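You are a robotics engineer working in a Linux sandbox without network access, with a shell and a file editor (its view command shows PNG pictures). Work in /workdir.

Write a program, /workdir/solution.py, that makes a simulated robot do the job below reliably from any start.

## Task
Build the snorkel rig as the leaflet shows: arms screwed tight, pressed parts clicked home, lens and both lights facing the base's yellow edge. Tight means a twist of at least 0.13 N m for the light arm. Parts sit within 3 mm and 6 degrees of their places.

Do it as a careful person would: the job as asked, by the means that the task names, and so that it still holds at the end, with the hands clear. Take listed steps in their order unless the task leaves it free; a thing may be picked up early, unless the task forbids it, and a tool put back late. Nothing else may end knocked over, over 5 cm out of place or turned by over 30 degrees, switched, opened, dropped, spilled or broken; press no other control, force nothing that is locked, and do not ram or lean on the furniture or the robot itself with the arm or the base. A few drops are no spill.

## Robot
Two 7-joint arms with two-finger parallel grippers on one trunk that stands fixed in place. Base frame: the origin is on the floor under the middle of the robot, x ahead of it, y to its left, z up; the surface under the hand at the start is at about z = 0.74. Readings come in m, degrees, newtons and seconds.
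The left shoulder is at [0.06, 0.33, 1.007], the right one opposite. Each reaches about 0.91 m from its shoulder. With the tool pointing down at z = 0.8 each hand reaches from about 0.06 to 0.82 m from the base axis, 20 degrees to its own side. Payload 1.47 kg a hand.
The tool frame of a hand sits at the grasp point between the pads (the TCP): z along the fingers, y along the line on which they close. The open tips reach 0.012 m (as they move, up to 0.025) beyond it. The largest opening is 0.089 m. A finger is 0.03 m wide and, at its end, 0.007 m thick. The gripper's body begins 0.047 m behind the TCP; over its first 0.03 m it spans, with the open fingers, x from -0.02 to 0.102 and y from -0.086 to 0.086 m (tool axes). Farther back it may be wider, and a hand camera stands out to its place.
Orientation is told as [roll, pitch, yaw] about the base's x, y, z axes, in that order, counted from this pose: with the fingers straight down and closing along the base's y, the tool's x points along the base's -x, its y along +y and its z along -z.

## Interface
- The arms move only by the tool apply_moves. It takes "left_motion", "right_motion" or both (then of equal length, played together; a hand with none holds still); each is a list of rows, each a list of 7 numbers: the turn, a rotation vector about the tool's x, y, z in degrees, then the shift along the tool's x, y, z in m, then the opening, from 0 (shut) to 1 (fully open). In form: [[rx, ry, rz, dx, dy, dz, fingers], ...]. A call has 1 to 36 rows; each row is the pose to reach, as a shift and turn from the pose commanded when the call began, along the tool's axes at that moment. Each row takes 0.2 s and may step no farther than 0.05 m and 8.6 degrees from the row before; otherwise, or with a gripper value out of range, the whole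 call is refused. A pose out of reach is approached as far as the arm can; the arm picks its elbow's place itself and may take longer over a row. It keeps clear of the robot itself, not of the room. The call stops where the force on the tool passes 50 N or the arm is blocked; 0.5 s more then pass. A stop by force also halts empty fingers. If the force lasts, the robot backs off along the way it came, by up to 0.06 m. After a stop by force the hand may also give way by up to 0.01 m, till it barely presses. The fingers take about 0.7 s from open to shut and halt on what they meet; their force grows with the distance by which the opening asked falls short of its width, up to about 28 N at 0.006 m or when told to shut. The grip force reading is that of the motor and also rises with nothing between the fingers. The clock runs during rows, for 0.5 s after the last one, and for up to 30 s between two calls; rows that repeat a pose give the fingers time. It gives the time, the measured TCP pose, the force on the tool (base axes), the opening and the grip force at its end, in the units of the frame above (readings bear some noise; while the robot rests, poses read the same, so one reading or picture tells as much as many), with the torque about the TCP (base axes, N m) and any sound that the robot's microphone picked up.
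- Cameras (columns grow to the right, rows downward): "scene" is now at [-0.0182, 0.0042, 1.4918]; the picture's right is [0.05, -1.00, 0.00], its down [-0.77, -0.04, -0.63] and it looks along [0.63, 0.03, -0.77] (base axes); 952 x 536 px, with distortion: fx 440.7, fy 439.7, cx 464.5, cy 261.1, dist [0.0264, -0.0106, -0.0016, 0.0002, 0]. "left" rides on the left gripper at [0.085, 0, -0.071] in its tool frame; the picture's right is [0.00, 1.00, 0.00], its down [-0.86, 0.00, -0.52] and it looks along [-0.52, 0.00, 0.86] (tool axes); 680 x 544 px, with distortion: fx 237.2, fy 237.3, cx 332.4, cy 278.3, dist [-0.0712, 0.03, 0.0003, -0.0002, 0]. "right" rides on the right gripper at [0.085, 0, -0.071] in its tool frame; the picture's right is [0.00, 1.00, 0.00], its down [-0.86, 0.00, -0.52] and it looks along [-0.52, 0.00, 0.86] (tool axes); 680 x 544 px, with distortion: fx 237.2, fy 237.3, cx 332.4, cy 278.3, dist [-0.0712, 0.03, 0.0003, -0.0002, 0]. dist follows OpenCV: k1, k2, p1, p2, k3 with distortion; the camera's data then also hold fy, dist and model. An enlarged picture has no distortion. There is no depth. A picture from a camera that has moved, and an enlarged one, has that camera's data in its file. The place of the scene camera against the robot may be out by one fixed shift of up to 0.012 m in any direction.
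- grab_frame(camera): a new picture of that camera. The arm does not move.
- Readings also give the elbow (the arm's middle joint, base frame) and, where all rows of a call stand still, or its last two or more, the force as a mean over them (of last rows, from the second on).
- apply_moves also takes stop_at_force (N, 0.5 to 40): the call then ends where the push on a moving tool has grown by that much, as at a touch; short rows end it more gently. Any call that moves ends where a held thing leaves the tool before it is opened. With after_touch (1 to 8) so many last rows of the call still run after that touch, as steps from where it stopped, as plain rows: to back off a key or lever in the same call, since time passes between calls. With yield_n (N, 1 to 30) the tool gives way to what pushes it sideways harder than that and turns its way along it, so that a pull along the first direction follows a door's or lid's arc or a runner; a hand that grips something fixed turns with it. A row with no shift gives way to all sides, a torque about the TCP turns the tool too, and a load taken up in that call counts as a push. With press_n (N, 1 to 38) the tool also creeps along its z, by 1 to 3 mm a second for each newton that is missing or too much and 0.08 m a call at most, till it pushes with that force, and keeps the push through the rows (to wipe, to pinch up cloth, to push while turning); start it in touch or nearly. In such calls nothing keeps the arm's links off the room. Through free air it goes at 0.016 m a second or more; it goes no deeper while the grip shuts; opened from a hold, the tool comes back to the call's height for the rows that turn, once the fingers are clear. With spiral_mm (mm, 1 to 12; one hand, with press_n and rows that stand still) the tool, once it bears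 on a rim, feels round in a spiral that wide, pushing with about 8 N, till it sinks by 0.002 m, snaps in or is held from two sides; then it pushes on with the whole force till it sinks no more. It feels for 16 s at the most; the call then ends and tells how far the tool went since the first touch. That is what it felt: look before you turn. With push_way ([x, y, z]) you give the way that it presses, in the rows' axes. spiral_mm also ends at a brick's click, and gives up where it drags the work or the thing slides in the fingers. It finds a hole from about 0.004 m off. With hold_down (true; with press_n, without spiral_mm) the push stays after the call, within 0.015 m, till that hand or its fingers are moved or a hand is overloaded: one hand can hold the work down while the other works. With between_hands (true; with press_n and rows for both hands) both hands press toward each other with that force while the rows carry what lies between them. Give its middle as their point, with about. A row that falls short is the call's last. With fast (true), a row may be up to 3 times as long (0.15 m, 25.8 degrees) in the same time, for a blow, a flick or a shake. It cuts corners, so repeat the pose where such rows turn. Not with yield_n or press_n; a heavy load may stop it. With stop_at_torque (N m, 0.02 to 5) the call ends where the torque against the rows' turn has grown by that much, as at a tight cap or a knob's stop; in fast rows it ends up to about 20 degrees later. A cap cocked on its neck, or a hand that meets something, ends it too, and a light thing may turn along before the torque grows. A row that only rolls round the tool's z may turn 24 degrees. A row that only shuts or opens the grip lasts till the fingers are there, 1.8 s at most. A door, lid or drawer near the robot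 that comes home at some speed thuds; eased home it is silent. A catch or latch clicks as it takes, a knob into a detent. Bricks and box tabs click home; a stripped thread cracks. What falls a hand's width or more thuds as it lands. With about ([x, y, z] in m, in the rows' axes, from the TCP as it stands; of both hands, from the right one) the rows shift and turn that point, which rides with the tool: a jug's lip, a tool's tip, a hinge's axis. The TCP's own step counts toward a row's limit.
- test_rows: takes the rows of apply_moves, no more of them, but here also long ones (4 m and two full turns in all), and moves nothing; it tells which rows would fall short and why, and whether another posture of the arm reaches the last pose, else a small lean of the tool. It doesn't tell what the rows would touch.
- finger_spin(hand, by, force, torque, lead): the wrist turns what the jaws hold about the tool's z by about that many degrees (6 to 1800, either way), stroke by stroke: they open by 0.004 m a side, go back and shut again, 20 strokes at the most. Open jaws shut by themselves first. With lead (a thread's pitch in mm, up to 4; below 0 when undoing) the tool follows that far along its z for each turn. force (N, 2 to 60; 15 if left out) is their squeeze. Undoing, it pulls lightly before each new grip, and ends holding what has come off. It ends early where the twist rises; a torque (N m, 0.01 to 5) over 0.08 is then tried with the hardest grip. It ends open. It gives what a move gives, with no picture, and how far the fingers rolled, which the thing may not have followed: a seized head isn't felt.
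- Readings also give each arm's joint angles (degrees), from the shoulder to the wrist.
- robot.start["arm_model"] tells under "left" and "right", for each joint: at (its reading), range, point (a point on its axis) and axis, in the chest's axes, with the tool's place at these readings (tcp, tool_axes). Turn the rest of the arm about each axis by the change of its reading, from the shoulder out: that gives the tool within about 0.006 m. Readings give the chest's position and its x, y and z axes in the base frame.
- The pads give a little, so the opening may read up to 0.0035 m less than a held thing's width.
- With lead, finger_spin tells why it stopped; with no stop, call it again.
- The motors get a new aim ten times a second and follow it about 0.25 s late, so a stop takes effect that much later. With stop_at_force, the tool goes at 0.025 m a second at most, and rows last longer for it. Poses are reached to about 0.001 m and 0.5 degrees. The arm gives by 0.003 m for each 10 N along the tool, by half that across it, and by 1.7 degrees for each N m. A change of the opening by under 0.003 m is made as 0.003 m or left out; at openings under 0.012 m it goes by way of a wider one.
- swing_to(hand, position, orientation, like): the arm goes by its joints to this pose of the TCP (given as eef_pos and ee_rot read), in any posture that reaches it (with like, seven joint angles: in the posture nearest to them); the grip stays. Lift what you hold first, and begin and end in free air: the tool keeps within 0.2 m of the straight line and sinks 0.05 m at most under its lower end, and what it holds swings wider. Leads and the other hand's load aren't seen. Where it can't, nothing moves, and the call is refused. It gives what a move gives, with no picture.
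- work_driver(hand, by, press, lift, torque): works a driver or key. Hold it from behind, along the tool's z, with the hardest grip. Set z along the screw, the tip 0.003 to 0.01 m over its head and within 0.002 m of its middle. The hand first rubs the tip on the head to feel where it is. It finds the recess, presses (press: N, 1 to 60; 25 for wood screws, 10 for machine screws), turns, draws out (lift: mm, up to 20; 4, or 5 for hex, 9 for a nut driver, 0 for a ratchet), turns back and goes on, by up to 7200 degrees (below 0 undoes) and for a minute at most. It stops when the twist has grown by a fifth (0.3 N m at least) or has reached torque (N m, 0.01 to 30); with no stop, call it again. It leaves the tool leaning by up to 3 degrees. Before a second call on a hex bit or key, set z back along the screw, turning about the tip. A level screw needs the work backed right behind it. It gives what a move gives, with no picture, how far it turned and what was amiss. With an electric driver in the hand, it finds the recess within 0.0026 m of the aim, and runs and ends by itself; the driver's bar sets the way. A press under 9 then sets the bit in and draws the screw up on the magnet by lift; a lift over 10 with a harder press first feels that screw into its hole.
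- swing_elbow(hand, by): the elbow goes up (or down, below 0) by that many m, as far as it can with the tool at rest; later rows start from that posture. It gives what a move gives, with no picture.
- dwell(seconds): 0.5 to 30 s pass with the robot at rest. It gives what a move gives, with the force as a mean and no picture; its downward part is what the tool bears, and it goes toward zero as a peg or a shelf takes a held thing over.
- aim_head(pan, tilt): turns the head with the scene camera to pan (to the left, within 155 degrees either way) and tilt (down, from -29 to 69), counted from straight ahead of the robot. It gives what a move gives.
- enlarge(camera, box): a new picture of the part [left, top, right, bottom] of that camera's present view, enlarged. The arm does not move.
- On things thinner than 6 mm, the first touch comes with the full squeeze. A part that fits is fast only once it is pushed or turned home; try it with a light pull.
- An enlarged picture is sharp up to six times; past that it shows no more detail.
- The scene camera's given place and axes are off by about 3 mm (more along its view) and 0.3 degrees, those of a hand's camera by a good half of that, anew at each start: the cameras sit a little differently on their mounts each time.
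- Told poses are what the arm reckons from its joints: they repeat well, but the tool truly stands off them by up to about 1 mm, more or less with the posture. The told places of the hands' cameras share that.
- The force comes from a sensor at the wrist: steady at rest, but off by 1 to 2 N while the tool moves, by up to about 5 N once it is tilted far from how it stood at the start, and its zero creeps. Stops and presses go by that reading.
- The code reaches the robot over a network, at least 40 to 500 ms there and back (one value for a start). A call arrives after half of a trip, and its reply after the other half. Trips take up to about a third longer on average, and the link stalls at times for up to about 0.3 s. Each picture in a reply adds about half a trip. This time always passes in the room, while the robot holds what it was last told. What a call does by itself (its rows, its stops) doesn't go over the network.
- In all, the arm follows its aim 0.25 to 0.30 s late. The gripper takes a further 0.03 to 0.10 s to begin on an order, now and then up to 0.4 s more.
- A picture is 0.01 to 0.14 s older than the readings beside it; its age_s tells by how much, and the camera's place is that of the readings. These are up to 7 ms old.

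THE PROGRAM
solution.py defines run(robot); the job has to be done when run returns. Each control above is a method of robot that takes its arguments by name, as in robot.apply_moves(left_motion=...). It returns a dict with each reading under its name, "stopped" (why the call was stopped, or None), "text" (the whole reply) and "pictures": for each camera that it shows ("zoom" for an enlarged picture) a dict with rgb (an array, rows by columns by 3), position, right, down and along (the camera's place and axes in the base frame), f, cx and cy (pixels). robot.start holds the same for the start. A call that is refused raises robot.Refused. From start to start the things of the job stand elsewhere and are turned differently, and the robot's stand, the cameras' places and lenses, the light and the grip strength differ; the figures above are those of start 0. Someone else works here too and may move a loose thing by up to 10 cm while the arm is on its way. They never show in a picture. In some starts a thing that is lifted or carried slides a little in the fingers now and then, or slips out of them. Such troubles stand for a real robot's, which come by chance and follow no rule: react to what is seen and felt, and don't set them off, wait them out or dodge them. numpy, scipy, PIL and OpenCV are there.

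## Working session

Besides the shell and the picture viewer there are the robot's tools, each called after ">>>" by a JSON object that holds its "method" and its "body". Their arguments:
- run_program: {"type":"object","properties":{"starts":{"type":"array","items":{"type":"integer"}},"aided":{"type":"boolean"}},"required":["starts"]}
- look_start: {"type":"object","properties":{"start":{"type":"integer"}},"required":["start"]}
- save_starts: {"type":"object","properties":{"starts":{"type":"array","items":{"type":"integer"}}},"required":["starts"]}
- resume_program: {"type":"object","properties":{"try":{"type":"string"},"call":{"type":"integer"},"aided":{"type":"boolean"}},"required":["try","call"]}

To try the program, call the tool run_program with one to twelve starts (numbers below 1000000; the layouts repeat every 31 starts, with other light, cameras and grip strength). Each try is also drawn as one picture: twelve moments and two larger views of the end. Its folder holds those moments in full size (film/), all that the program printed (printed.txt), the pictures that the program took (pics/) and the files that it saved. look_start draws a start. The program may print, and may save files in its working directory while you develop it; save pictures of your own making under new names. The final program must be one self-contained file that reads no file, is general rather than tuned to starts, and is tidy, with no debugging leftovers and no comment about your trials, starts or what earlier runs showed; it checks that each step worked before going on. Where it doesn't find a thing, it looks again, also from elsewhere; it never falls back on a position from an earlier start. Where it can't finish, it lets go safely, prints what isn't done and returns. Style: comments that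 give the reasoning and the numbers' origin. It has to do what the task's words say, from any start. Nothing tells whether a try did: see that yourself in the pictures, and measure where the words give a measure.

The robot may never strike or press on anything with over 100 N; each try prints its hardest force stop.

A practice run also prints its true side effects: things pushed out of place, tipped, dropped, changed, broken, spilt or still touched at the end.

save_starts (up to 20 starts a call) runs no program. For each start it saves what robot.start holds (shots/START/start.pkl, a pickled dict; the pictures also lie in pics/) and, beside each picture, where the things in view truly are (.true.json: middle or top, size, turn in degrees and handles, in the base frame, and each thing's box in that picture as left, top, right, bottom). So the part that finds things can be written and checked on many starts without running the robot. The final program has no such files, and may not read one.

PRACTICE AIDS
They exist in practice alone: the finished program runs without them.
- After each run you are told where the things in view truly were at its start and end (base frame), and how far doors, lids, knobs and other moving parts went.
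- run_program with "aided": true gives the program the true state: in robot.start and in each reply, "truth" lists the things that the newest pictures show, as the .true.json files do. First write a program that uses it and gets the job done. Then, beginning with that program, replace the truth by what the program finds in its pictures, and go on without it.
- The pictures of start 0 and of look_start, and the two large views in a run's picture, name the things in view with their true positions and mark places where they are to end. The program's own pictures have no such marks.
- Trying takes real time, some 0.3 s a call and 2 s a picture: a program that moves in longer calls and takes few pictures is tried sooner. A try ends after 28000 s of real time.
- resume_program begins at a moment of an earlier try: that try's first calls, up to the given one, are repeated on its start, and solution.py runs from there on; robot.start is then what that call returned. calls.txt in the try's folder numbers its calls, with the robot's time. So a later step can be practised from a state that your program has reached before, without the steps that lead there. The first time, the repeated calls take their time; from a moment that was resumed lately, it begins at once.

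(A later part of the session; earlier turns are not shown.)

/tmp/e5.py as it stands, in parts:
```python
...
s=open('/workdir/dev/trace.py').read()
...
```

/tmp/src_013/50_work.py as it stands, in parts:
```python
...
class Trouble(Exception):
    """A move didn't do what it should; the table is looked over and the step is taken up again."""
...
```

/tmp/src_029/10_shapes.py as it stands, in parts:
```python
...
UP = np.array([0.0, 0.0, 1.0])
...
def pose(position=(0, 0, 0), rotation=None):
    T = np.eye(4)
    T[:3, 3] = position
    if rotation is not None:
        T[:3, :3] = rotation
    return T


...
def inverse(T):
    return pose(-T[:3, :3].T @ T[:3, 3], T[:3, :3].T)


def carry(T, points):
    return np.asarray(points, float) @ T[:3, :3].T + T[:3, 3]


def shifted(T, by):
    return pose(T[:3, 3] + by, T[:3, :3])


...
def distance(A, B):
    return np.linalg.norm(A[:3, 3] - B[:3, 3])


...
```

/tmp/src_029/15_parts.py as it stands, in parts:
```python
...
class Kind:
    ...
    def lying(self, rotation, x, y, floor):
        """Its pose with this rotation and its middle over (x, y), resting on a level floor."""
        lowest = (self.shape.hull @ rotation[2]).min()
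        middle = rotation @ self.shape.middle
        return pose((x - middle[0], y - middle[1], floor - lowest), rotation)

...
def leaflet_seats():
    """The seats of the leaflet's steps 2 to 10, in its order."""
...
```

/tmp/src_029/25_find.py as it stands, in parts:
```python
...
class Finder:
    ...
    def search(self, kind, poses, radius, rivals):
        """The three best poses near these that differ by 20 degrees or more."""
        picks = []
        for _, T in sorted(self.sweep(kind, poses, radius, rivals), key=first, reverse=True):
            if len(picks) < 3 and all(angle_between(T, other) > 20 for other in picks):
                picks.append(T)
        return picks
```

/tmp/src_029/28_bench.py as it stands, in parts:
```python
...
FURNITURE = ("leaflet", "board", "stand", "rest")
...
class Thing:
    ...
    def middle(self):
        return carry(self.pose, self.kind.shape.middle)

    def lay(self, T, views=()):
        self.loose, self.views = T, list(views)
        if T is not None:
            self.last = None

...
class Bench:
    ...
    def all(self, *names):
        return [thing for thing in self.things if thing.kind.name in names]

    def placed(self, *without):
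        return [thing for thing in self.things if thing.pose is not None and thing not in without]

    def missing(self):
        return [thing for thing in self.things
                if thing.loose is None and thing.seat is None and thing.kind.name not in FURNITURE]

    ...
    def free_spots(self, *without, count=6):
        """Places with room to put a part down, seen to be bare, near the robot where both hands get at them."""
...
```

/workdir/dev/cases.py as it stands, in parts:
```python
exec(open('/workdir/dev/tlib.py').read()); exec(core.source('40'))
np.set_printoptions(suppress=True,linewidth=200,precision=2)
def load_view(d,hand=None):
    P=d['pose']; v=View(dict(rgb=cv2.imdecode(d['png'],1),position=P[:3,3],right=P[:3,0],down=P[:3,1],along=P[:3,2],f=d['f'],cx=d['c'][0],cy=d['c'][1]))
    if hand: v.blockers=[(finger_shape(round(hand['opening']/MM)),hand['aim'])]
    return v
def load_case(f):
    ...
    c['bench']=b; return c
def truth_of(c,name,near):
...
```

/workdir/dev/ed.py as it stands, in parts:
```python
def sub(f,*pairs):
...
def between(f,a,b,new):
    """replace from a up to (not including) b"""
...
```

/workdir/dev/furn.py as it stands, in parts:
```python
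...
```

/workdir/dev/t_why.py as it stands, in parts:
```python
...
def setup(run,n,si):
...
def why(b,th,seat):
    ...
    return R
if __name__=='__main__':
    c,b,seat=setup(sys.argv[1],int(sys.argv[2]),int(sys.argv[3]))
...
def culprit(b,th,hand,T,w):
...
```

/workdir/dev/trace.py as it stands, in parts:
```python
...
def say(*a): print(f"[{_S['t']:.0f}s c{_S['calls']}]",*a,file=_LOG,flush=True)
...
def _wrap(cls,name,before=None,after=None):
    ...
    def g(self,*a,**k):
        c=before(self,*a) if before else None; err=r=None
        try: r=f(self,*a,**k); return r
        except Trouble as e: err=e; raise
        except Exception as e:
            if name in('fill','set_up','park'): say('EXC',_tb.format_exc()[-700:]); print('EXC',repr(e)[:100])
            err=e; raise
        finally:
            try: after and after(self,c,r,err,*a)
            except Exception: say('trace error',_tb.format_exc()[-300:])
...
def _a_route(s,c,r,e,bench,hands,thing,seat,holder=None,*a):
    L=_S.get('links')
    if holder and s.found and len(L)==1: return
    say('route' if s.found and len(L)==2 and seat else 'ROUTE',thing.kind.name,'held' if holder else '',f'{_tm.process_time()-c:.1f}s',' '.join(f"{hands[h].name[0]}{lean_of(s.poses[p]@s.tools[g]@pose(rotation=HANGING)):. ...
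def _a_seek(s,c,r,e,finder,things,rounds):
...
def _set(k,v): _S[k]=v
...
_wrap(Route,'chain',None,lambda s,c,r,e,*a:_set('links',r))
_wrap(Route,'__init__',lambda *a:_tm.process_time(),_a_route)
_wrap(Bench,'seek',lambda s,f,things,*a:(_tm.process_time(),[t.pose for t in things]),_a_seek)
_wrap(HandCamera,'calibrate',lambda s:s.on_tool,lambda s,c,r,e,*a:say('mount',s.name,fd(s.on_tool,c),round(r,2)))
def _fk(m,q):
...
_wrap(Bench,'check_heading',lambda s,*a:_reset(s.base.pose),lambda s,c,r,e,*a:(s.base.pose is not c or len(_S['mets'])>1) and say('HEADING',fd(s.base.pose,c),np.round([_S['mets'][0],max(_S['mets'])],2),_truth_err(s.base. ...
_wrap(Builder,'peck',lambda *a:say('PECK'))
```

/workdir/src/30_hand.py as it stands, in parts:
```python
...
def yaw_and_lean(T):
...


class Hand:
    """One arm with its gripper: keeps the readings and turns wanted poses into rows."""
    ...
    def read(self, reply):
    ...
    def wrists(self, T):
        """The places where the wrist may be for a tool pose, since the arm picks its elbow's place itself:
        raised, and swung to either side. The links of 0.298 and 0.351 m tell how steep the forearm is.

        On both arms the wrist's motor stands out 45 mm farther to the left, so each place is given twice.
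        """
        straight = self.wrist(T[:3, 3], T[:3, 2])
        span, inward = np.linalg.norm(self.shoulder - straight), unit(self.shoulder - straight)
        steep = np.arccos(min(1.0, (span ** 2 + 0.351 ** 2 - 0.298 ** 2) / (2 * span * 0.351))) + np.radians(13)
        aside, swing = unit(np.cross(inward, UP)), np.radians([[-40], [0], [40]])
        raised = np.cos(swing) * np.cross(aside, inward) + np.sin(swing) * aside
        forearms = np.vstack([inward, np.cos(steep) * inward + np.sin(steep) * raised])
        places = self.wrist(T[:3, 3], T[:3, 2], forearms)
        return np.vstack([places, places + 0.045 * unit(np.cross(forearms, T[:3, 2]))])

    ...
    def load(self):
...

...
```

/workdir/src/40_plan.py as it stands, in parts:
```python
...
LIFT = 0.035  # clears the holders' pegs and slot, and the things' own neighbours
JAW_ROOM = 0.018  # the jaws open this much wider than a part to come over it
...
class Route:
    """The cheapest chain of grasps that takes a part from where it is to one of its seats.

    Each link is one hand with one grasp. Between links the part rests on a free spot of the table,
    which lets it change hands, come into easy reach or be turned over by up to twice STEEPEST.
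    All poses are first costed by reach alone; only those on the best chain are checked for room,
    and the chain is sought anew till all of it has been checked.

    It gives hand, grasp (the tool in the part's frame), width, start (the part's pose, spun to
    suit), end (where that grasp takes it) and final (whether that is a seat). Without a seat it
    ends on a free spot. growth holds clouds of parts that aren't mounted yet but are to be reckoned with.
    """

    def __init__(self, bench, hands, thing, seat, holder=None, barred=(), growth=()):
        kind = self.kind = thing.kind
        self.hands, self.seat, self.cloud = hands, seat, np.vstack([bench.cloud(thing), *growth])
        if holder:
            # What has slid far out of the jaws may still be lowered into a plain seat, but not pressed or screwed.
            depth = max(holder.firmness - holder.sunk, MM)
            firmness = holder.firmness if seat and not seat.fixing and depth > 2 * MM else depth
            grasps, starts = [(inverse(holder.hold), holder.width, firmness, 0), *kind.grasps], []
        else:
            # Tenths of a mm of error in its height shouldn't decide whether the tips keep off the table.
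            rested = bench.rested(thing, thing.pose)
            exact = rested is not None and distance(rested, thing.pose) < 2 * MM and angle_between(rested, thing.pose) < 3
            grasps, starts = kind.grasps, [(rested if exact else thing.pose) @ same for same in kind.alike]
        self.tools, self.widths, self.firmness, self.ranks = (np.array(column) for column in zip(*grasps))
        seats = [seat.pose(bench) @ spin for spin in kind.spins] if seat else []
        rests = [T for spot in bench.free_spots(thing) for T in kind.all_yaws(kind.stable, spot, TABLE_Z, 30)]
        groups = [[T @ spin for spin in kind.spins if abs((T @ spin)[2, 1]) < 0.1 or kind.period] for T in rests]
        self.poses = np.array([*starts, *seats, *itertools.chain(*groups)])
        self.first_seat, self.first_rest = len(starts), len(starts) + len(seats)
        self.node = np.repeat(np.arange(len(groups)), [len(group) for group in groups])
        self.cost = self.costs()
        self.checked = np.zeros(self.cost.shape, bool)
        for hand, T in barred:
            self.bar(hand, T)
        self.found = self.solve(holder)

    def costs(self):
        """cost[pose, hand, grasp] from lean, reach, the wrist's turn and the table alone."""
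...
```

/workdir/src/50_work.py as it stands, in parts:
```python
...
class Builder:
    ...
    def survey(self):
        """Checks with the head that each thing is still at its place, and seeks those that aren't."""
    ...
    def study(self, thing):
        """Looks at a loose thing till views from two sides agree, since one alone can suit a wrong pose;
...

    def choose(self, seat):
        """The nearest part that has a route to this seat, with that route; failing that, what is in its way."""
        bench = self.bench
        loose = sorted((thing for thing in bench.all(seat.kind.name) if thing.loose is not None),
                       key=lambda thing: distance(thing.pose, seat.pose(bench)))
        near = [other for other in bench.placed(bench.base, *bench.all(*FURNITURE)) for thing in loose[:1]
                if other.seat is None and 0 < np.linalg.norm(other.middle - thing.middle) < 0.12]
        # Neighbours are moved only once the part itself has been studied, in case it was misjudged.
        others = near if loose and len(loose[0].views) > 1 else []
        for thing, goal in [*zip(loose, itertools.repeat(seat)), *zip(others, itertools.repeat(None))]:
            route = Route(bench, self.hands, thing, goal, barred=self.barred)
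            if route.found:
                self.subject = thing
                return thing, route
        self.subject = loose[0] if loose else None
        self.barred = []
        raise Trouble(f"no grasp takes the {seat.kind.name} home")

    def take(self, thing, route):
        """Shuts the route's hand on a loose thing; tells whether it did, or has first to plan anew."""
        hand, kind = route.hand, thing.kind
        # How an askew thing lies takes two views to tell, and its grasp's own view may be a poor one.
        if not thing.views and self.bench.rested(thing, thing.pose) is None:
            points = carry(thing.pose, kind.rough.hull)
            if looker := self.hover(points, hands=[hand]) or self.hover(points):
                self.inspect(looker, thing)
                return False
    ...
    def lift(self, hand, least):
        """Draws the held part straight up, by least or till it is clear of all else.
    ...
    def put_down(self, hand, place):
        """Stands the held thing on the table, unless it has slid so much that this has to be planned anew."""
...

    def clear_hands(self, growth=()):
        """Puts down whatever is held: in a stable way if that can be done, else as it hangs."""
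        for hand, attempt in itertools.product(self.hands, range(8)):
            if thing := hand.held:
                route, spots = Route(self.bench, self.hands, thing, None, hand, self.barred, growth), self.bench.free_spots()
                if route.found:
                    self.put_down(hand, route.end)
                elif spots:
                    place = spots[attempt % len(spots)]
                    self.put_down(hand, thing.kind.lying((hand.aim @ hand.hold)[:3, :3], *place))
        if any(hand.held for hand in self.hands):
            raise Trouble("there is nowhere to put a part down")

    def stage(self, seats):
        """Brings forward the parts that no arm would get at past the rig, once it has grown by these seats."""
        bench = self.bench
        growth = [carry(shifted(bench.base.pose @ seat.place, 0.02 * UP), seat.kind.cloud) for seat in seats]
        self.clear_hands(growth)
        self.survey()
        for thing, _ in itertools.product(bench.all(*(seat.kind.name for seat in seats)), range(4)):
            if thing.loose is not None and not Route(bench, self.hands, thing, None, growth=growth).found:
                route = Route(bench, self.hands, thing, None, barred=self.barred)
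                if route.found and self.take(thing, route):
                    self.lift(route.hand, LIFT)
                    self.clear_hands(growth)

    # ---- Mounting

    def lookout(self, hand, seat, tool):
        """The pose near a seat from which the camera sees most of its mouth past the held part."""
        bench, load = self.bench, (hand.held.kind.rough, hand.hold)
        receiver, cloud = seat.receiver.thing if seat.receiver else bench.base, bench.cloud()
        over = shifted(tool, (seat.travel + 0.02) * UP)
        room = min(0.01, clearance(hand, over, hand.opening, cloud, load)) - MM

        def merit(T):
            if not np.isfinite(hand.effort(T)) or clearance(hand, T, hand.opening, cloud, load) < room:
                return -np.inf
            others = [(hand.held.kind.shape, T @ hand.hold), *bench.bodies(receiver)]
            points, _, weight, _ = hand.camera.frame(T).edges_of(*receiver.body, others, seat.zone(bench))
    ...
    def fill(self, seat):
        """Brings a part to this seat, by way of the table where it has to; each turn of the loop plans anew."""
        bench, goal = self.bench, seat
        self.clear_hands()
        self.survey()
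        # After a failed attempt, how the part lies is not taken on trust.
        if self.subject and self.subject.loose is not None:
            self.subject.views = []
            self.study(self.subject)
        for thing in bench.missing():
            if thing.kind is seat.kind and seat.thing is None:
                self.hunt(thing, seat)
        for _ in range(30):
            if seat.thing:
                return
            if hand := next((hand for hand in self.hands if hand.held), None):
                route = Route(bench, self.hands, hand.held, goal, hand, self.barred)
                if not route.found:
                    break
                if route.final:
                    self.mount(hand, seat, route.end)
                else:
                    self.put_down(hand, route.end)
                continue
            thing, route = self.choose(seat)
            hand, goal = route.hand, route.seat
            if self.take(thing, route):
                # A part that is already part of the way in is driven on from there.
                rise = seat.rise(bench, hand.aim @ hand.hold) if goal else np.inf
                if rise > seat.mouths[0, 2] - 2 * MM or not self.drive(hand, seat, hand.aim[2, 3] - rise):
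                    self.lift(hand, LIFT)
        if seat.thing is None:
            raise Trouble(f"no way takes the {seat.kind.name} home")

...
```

```bash
cd /workdir; sed -i 's/stands out 45 mm farther to the left/stands out 45 mm farther to the right/' src/30_hand.py; cat > dev/t_seq.py <<'E'
# whole sequence of routes on a surveyed layout: t_seq.py RUN...
exec(open('/workdir/dev/cases.py').read())
class Fake:
    def __init__(s,d): s.start=d
r=Fake(pickle.load(open('shots/0/start.pkl','rb'))); hands=[Hand(r,'left'),Hand(r,'right')]
_ch=Route.chain
def ch(s,*a): s.links=_ch(s,*a); return s.links
Route.chain=ch
for run in sys.argv[1:]:
    b=load_case(f'runs/{run}/cases/001_survey.pkl')['bench']; seats=leaflet_seats(); out=[]; t0=time.time()
    for i,seat in enumerate(seats):
        if seats[i-1].kind.name=='bar':
            growth=[carry(shifted(b.base.pose@s.place,0.02*UP),s.kind.cloud) for s in seats[i:]]
            for th in b.all(*(s.kind.name for s in seats[i:])):
                if th.loose is not None and not Route(b,hands,th,None,growth=growth).found:
                    R=Route(b,hands,th,None); note=f'STAGE {th.kind.name}{(th.middle[:2]*1e3).round().astype(int)}'
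                    if R.found:
                        h=R.hand; h.hold=inverse(R.grasp); h.width,h.firmness,h.sunk=R.width,R.firm,0; th.lay(None)
                        R2=Route(b,hands,th,None,h,(),growth); th.lay(R2.end if R2.found else R.end); note+='' if R2.found else '(plain)'
                    else: note+='(NONE)'
                    out.append(note)
        loose=sorted((t for t in b.all(seat.kind.name) if t.loose is not None),key=lambda t:distance(t.pose,seat.pose(b)))
        if not loose: out.append('missing '+seat.kind.name); th=[t for t in b.all(seat.kind.name) if t.seat is None][0]
        for th in loose:
            R=Route(b,hands,th,seat)
            if R.found: break
        if loose and not R.found: out.append(f'NONE {seat.kind.name}{(th.middle[:2]*1e3).round().astype(int)}')
        elif loose and len(R.links)>2: out.append(f'{seat.kind.name}+{len(R.links)//2-1}')
        th.loose=None; th.seat=seat.place; seat.thing=th
    print(run,f'{time.time()-t0:.0f}s',*out,flush=True)
E
python3 - <<'E'
import glob,re
best={}
for f in sorted(glob.glob('/workdir/runs/*/cases/001_survey.pkl')):
    r=f.split('/')[3]; n=int(re.search(r'start(\d+)',r).group(1)); best[n%31]=r
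open('/tmp/layouts','w').write(' '.join(best[k] for k in sorted(best))); print(len(best))
E
nproc; cat /tmp/layouts | xargs -n 3 -P 7 env OMP_NUM_THREADS=1 OPENBLAS_NUM_THREADS=1 python3 dev/t_seq.py
```

```text
18
2
029_start71 61s arm+1
029_start68 70s
029_start77 77s arm+1 light+1
029_start74 98s bar+1 light+1 light+1
022_start62 112s bar+1
028_start65 133s bar+1 arm+1 float+1
029_start72 91s
029_start69 88s STAGE float[946 342](NONE) STAGE light[674 394] float+1 NONE float[946 342] light+1
029_start78 105s bar+1 light+1
016_start1 83s arm+1 light+1 light+1
029_start75 99s bar+1 STAGE light[769 169](NONE) arm+1 light+1 light+1
029_start73 64s arm+1 light+1
029_start70 63s
029_start76 41s arm+1
028_start64 53s light+1
028_start66 119s bar+1 arm+1 light+1
028_start67 21s STAGE light[752 272](NONE) light+1
029_start79 100s housing+1 STAGE light[676 101] light+1
```

```bash
cd /workdir; cat > /tmp/t69.py <<'E'
sys_argv=None
exec(open('/workdir/dev/t_why.py').read().replace("if __name__=='__main__':","if 0:"))
c,b,seat=setup('029_start69',99,13)
for t in b.all('arm','float'):
    if t.seat is not None: t.seat=None
th=[t for t in b.all('float') if t.loose is not None][0]
R=why(b,th,None)
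print({t.kind.name:(t.middle*1e3).round().tolist() for t in b.placed()})
c0=R.costs()[:R.first_seat]; seen=set()
for p,h,g in zip(*np.nonzero(np.isfinite(c0))):
    T=R.poses[p]@R.tools[g]; y,l=yaw_and_lean(T); key=(h,round(y),*l.round(),round(R.widths[g]*1e3))
    if key not in seen: seen.add(key); print(key,culprit(b,th,hands[h],T,R.widths[g]+JAW_ROOM))
E
python3 /tmp/t69.py 2>&1 | cut -c1-220 | head -50
```

```text
float [937.9 336.9 740. ] 1.0s l50(3.4)d12w46 l40(1.6)|
 finite by reach [40  0]
   0 46 6 165 [-13. -48.] 4.5 [10.2 10.2 29.5 13.7] 3.9
   0 46 8 165 [-13. -48.] 4.5 [ 8.9 10.2 26.9 13. ] 3.4
   0 46 12 165 [-13. -48.] 4.5 [ 7.1 10.2 24.4 12.8] 3.2
   0 46 6 165 [-13. -48.] 4.5 [10.2 10.2 29.5 13.7] 3.9
   0 46 8 165 [-13. -48.] 4.5 [ 8.9 10.2 26.9 13. ] 3.4
   0 46 12 165 [-13. -48.] 4.5 [ 7.1 10.2 24.4 12.8] 3.2
   0 46 6 165 [-13. -48.] 4.5 [10.2 10.2 29.5 13.7] 3.9
   0 46 8 165 [-13. -48.] 4.5 [ 8.9 10.2 26.9 13. ] 3.4
   0 46 12 165 [-13. -48.] 4.5 [ 7.1 10.2 24.4 12.8] 3.2
   0 46 6 165 [-13. -48.] 4.5 [10.2 10.2 29.5 13.7] 3.9
   0 46 8 165 [-13. -48.] 4.5 [ 8.9 10.2 26.9 13. ] 3.4
   0 46 12 165 [-13. -48.] 4.5 [ 7.1 10.2 24.4 12.8] 3.2
{'base': [614.0, 157.0, 797.0], 'leaflet': [911.0, 49.0, 848.0], 'float': [938.0, 337.0, 761.0], 'grip': [593.0, 59.0, 794.0], 'lid': [615.0, 157.0, 800.0], 'cartridge': [607.0, 125.0, 781.0], 'level': [743.0, -439.0, 74
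(np.int64(0), -180, np.float64(0.0), np.float64(-50.0), 46) [('base', -28, 'forearm', ''), ('leaflet', -9, 'hand', array([ -3.,  73., -85.])), ('grip', -19, 'forearm', ''), ('bar', -27, 'forearm', '')]
(np.int64(0), -165, np.float64(13.0), np.float64(-48.0), 46) [('base', -46, 'forearm', ''), ('leaflet', -12, 'hand', array([-44.,  43., -92.])), ('grip', -35, 'forearm', ''), ('bar', -43, 'forearm', '')]
(np.int64(0), 165, np.float64(-13.0), np.float64(-48.0), 46) []
```

```bash
cd /workdir; cat > /tmp/e2.py <<'E'
exec(open('/workdir/dev/ed.py').read())
sub('src/40_plan.py',
''' growth holds clouds of parts that aren't mounted yet but are to be reckoned with.
''',''' The hands keep clear of the bench's cloud, unless another is given.
''',
'barred=(), growth=()):','barred=(), cloud=None):',
'hands, seat, np.vstack([bench.cloud(thing), *growth])','hands, seat, bench.cloud(thing) if cloud is None else cloud')
between('src/50_work.py','    def choose(self, seat):','    def take(self','''    def choose(self, parts, seat):
        """The first of these parts that has a route to the seat, with that route; failing that, what is in its way."""
        bench = self.bench
        near = [other for other in bench.placed(bench.base, *bench.all(*FURNITURE)) for thing in parts[:1]
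                if other.seat is None and 0 < np.linalg.norm(other.middle - thing.middle) < 0.12]
        # Neighbours are moved only once the part itself has been studied, in case it was misjudged.
        others = near if parts and len(parts[0].views) > 1 else []
        for thing, goal in [*zip(parts, itertools.repeat(seat)), *zip(others, itertools.repeat(None))]:
            route = Route(bench, self.hands, thing, goal, barred=self.barred)
            if route.found:
                self.subject = thing
                return thing, route
        self.subject = parts[0] if parts else None
        self.barred = []
        raise Trouble("no hand gets at the next part")

''')
between('src/50_work.py','    def clear_hands(self','    # ---- Mounting','''    def clear_hands(self, growth=()):
        """Puts down whatever is held: in a stable way if that can be done, else as it hangs."""
        bench = self.bench
        for hand, attempt in itertools.product(self.hands, range(8)):
            if thing := hand.held:
                route = Route(bench, self.hands, thing, None, hand, self.barred, np.vstack([bench.cloud(), *growth]))
                if route.found:
                    self.put_down(hand, route.end)
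                elif spots := bench.free_spots():
                    place = spots[attempt % len(spots)]
                    self.put_down(hand, thing.kind.lying((hand.aim @ hand.hold)[:3, :3], *place))
        if any(hand.held for hand in self.hands):
            raise Trouble("there is nowhere to put a part down")

    def take_stock(self):
        """Begins a step, or takes it up again: after a failed attempt, how the part lies is not taken on trust."""
        self.clear_hands()
        self.survey()
        if self.subject and self.subject.loose is not None:
            self.subject.views = []
            self.study(self.subject)

    def stage(self, seats):
        """Brings forward the parts that no arm would get at past the rig, once it has grown by these seats."""
        bench = self.bench
        self.take_stock()
        growth = [carry(shifted(bench.base.pose @ seat.place, 0.02 * UP), seat.kind.cloud) for seat in seats]
        for _ in range(10):
            parts = bench.loose(*(seat.kind for seat in seats))
            cloud = np.vstack([bench.cloud(*parts), *growth])
            cut_off = [thing for thing in parts if not Route(bench, self.hands, thing, None, cloud=cloud).found]
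            if not cut_off:
                return
            thing, route = self.choose(cut_off, None)
            if self.take(thing, route):
                self.lift(route.hand, LIFT)
                self.clear_hands(growth)

''')
sub('src/50_work.py',
'''        self.clear_hands()
        self.survey()
        # After a failed attempt, how the part lies is not taken on trust.
        if self.subject and self.subject.loose is not None:
            self.subject.views = []
            self.study(self.subject)
        for thing in bench.missing():''','''        self.take_stock()
        for thing in bench.missing():''',
'''            thing, route = self.choose(seat)
''','''            parts = sorted(bench.loose(seat.kind), key=lambda thing: distance(thing.pose, seat.pose(bench)))
            thing, route = self.choose(parts, seat)
''')
sub('src/28_bench.py','''    def missing(self):''','''    def loose(self, *kinds):
        return [thing for thing in self.things if thing.loose is not None and thing.kind in kinds]

    def missing(self):''')
sub('dev/t_seq.py',"Route(b,hands,th,None,growth=growth)","Route(b,hands,th,None,cloud=np.vstack([b.cloud(*b.loose(*(s.kind for s in seats[i:]))),*growth]))","(),growth)","(),np.vstack([b.cloud(),*growth]))")
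sub('dev/trace.py',"_wrap(Builder,'peck'","_wrap(Builder,'stage',lambda *a:say('===== stage'),lambda s,c,r,e,*a:e and say('TROUBLE',e))\n_wrap(Builder,'peck'",
"    if holder and s.found and len(L)==1: return\n","    if holder and s.found and len(L)==1 or s.found and not seat and not holder and not a and _S.get('quiet'): return\n",
"_wrap(Route,'__init__',lambda *a:_tm.process_time(),_a_route)","_wrap(Route,'__init__',lambda *a:_tm.process_time(),_a_route)\n_wrap(Builder,'stage',lambda *a:_set('quiet',1),lambda *a:_set('quiet',0))\n_wrap(Builder,'choose',lambda *a:_set('quiet',0))",
"if name in('fill','set_up','park')","if name in('fill','set_up','park','stage')")
E
python3 /tmp/e2.py && dev/mk; export OMP_NUM_THREADS=1 OPENBLAS_NUM_THREADS=1; (python3 dev/t_seq.py 029_start75 029_start79 & python3 dev/t_seq.py 028_start67 029_start69; wait); cat dev/t_mock.py | head -50
```

```text
028_start67 18s light+1
029_start75 25s bar+1 arm+1 light+1 light+1
029_start69 22s STAGE float[946 342](NONE) float+1 NONE float[946 342] light+1 light+1
029_start79 63s housing+1 STAGE light[676 101] light+1
# kinematic mock: no real vision; runs the Builder on a surveyed bench to catch planning and Python bugs
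exec(open('/workdir/dev/cases.py').read().replace("source('40')","source('99')"))
from furn import mosaic
import os
def load(f_):
    if 'cases' in f_: return load_case(f_)['bench']
    d=pickle.load(open(f_,'rb')); c=f_+'.bench2'; b=Bench()
    if not os.path.exists(c):
        v=View(mosaic(d['tiles']) if 'tiles' in d else d['pic']); f=Finder(v,table_colour(v),np.array([.6,0,.74])); b.find_table(f); b.seek(f,[t for t in b.things if t.pose is None],FROM_AFAR)
        pickle.dump((b.rim,[t.loose for t in b.things]),open(c,'wb'))
    b.rim,L=pickle.load(open(c,'rb'))
    for t,l in zip(b.things,L): t.loose=l
    return b
class Mock:
    class Refused(Exception): pass
    def __init__(s):
        s.start=pickle.load(open('shots/0/start.pkl','rb')); s.r=dict(s.start); s.t=0; s.aim={}
        for h in('left','right'): s.aim[h]=pose(s.r[h+'_eef_pos'],HANGING)
    def rep(s,**k):
        for h,T in s.aim.items():
            s.r[h+'_eef_pos']=T[:3,3]; s.r[h+'_ee_rot']=Rotation.from_matrix(T[:3,:3]@HANGING).as_euler('xyz',degrees=True)
        s.r['stopped']=None; s.r['text']='twist'; return dict(s.r,heard='snap',**k)
    def test_rows(s,**k):
        assert all(len(v)<=36 for v in k.values()); return dict(text='every row is in reach')
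    def apply_moves(s,**k):
        for h in('left','right'):
            rows=k.get(h+'_motion')
            if rows:
                A=s.aim[h]; prev=A; assert len(rows)<=36
                for r in rows:
                    T=A@pose(r[3:6],Rotation.from_rotvec(r[:3],degrees=True).as_matrix())
                    assert distance(T,prev)<=.05 and angle_between(T,prev)<=8.6,(distance(T,prev),angle_between(T,prev)); prev=T; s.t+=.2
                s.aim[h]=T; s.r[h+'_opening']=max(r[6]*.089,s.width if r[6]==0 else 0); s.t+=.8
                hd=B.hands[h=='right']; j=list(s.r[h+'_joint angles']); j[6]=hd.side*hd.roll(T); s.r[h+'_joint angles']=j
        return s.rep()
    def swing_to(s,hand,position,orientation,like=None):
        s.aim[hand]=pose(position,Rotation.from_euler('xyz',orientation,degrees=True).as_matrix()@HANGING); s.r[hand+'_joint angles']=like; return s.rep()
    def finger_spin(s,hand,**k): s.aim[hand]=shifted(s.aim[hand],-.003*UP); return s.rep(stopped='torque',**{'fingers rolled':1080})
    def aim_head(s,**k): return s.rep()
    def dwell(s,**k): return s.rep()
    def grab_frame(s,camera): return s.start
    def enlarge(s,camera,box):
        p=s.start['pictures'][camera]; assert 0<=box[0]<box[2]<=p['rgb'].shape[1] and 0<=box[1]<box[3]<=p['rgb'].shape[0],box
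        k=170/(box[2]-box[0]); s.t+=.5
        return dict(pictures=dict(zoom=dict(p,dist=None,rgb=np.full((136,170,3),100,np.uint8),f=p['f']*k,fy=p['f']*k,cx=(p['cx']-box[0])*k,cy=(p['cy']-box[1])*k)))
_ri=Route.__init__; _ch=Route.chain
def ch(s,*a): s.links=_ch(s,*a); return s.links
def ri(s,*a,**k):
    t=time.time(); _ri(s,*a,**k); 
    if s.found: R.width=s.width
```

```bash
cd /workdir; cp -r src /tmp/src_030; sed -n 50,80p dev/t_mock.py; export OMP_NUM_THREADS=1 OPENBLAS_NUM_THREADS=1; timeout 500 python3 dev/t_mock.py runs/029_start79/cases/001_survey.pkl 2>&1 | tail -30 | cut -c1-200
```

```text
    if s.found: R.width=s.width
    txt=' '.join(f"{s.hands[h].name[0]}{lean_of(s.poses[p]@s.tools[g]@pose(rotation=HANGING)):.0f}({s.cost[p,h,g]:.1f})d{1e3*s.firmness[g]:.0f}w{s.widths[g]*1e3:.0f}" for p,h,g in s.links) if s.found else 'NONE'
    if V and (len(a)<5 or not s.found) or not s.found or len(a)<5 and (a[3] is None or len(s.links)>2+2*(s.kind.name=='light') or time.time()-t>8): print('  route',s.kind.name,f'{time.time()-t:.1f}s',txt,flush=True)
Route.__init__=ri; Route.chain=ch
_tr=Builder.travel
def tr(s,h,goal,*a):
    r=_tr(s,h,goal,*a)
    if not r: print('  NOGO',h.name,goal[:3,3],h.held and h.held.kind.name)
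    return r
Builder.travel=tr
_ti=Trouble.__init__
Trouble.__init__=lambda s,*a:(print('  trouble',*a),_ti(s,*a))[1]
V='-v' in sys.argv
benches=[(a,load(a)) for a in sys.argv[1:] if a[0]!='-']
def fit(views,things,*a,**k): return things[0][1],0.8
def best_fit(views,things,*a,**k): return things[0][1],0.8
Finder.score=lambda *a:(0.9,1.0); Finder.search=lambda *a,**k:[]; Bench.find_table=lambda *a:None; Bench.seek=lambda *a:None; Bench.review=lambda *a:[]
if __name__=='__main__':
  for f_,b in benches:
    R=Mock(); B=Builder(R); B.bench=b; t0=time.time()
    B.build(); print(f_,'robot time',round(R.t),'cpu',round(time.time()-t0),'seated',sum(t.seat is not None for t in B.bench.things),flush=True)
  route float 26.0s r40(1.5)d16w46 r40(1.3)d16w46
  route float 2.5s l20(0.6)d30w46 l20(0.5)d30w46
  route level 2.7s r0(0.9)d8w26 r0(0.9)d8w26
  route light 0.2s l20(0.8)d16w62 l20(0.7)d16w62
  route light 1.3s NONE
  route arm 0.1s l10(0.2)d42w16 l10(0.2)d42w16
  route arm 0.1s l10(0.2)d42w16 l10(0.2)d42w16
  route light 0.2s l18(0.7)d16w62 l20(0.7)d16w62
  route float 0.2s l10(0.4)d30w46 l10(0.3)d30w46
  route float 0.2s r10(0.3)d30w46 r10(0.3)d30w46
  route float 28.4s r40(1.5)d16w46 r40(1.3)d16w46
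  route float 3.8s l20(0.6)d30w46 l20(0.5)d30w46
  route level 4.2s r0(0.9)d8w26 r0(0.9)d8w26
  route light 0.2s l20(0.8)d16w62 l20(0.7)d16w62
  route light 1.5s NONE
  route arm 0.1s l10(0.2)d42w16 l10(0.2)d42w16
  route arm 0.1s l10(0.2)d42w16 l10(0.2)d42w16
  route light 0.2s l18(0.7)d16w62 l20(0.7)d16w62
  route float 0.2s l10(0.4)d30w46 l10(0.3)d30w46
  route float 0.2s r10(0.3)d30w46 r10(0.3)d30w46
  route float 25.4s r40(1.5)d16w46 r40(1.3)d16w46
  route float 3.5s l20(0.6)d30w46 l20(0.5)d30w46
  route level 3.3s r0(0.9)d8w26 r0(0.9)d8w26
  route light 0.3s l20(0.8)d16w62 l20(0.7)d16w62
  route light 0.2s l0(0.4)d22w62 l0(0.4)d22w62
  route arm 0.1s l10(0.2)d42w16 l10(0.2)d42w16
  route arm 0.1s l10(0.2)d42w16 l10(0.2)d42w16
  route float 9.0s r0(1.3)d8w46 r0(0.9)d8w46
The snorkel rig is built.
runs/029_start79/cases/001_survey.pkl robot time 704 cpu 154 seated 17
```

```bash
cd /workdir; cat > /tmp/e3.py <<'E'
exec(open('/workdir/dev/ed.py').read())
sub('src/50_work.py','''        for _ in range(10):
            parts = bench.loose(*(seat.kind for seat in seats))
            cloud = np.vstack([bench.cloud(*parts), *growth])
            cut_off = [thing for thing in parts if not Route(bench, self.hands, thing, None, cloud=cloud).found]
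''','''        cut_off = bench.loose(*(seat.kind for seat in seats))
        cloud = np.vstack([bench.cloud(*cut_off), *growth])  # the parts won't be in each other's way for long
        for _ in range(10):
            cut_off = [thing for thing in cut_off if not Route(bench, self.hands, thing, None, cloud=cloud).found]
''')
E
python3 /tmp/e3.py && dev/mk; rm -rf /tmp/src_030; cp -r src /tmp/src_030; export OMP_NUM_THREADS=1 OPENBLAS_NUM_THREADS=1; timeout 500 python3 dev/t_mock.py runs/029_start79/cases/001_survey.pkl 2>&1 | tail -3 | cut -c1-200; python3 -c "import ast;ast.parse(open('solution.py').read())"; tail -3 solution.py
```

```text
  route light 0.2s l0(0.4)d22w62 l0(0.4)d22w62
The snorkel rig is built.
runs/029_start79/cases/001_survey.pkl robot time 704 cpu 79 seated 17
_wrap(Builder,'stage',lambda *a:say('===== stage'),lambda s,c,r,e,*a:e and say('TROUBLE',e))
_wrap(Builder,'peck',lambda *a:say('PECK'))
```

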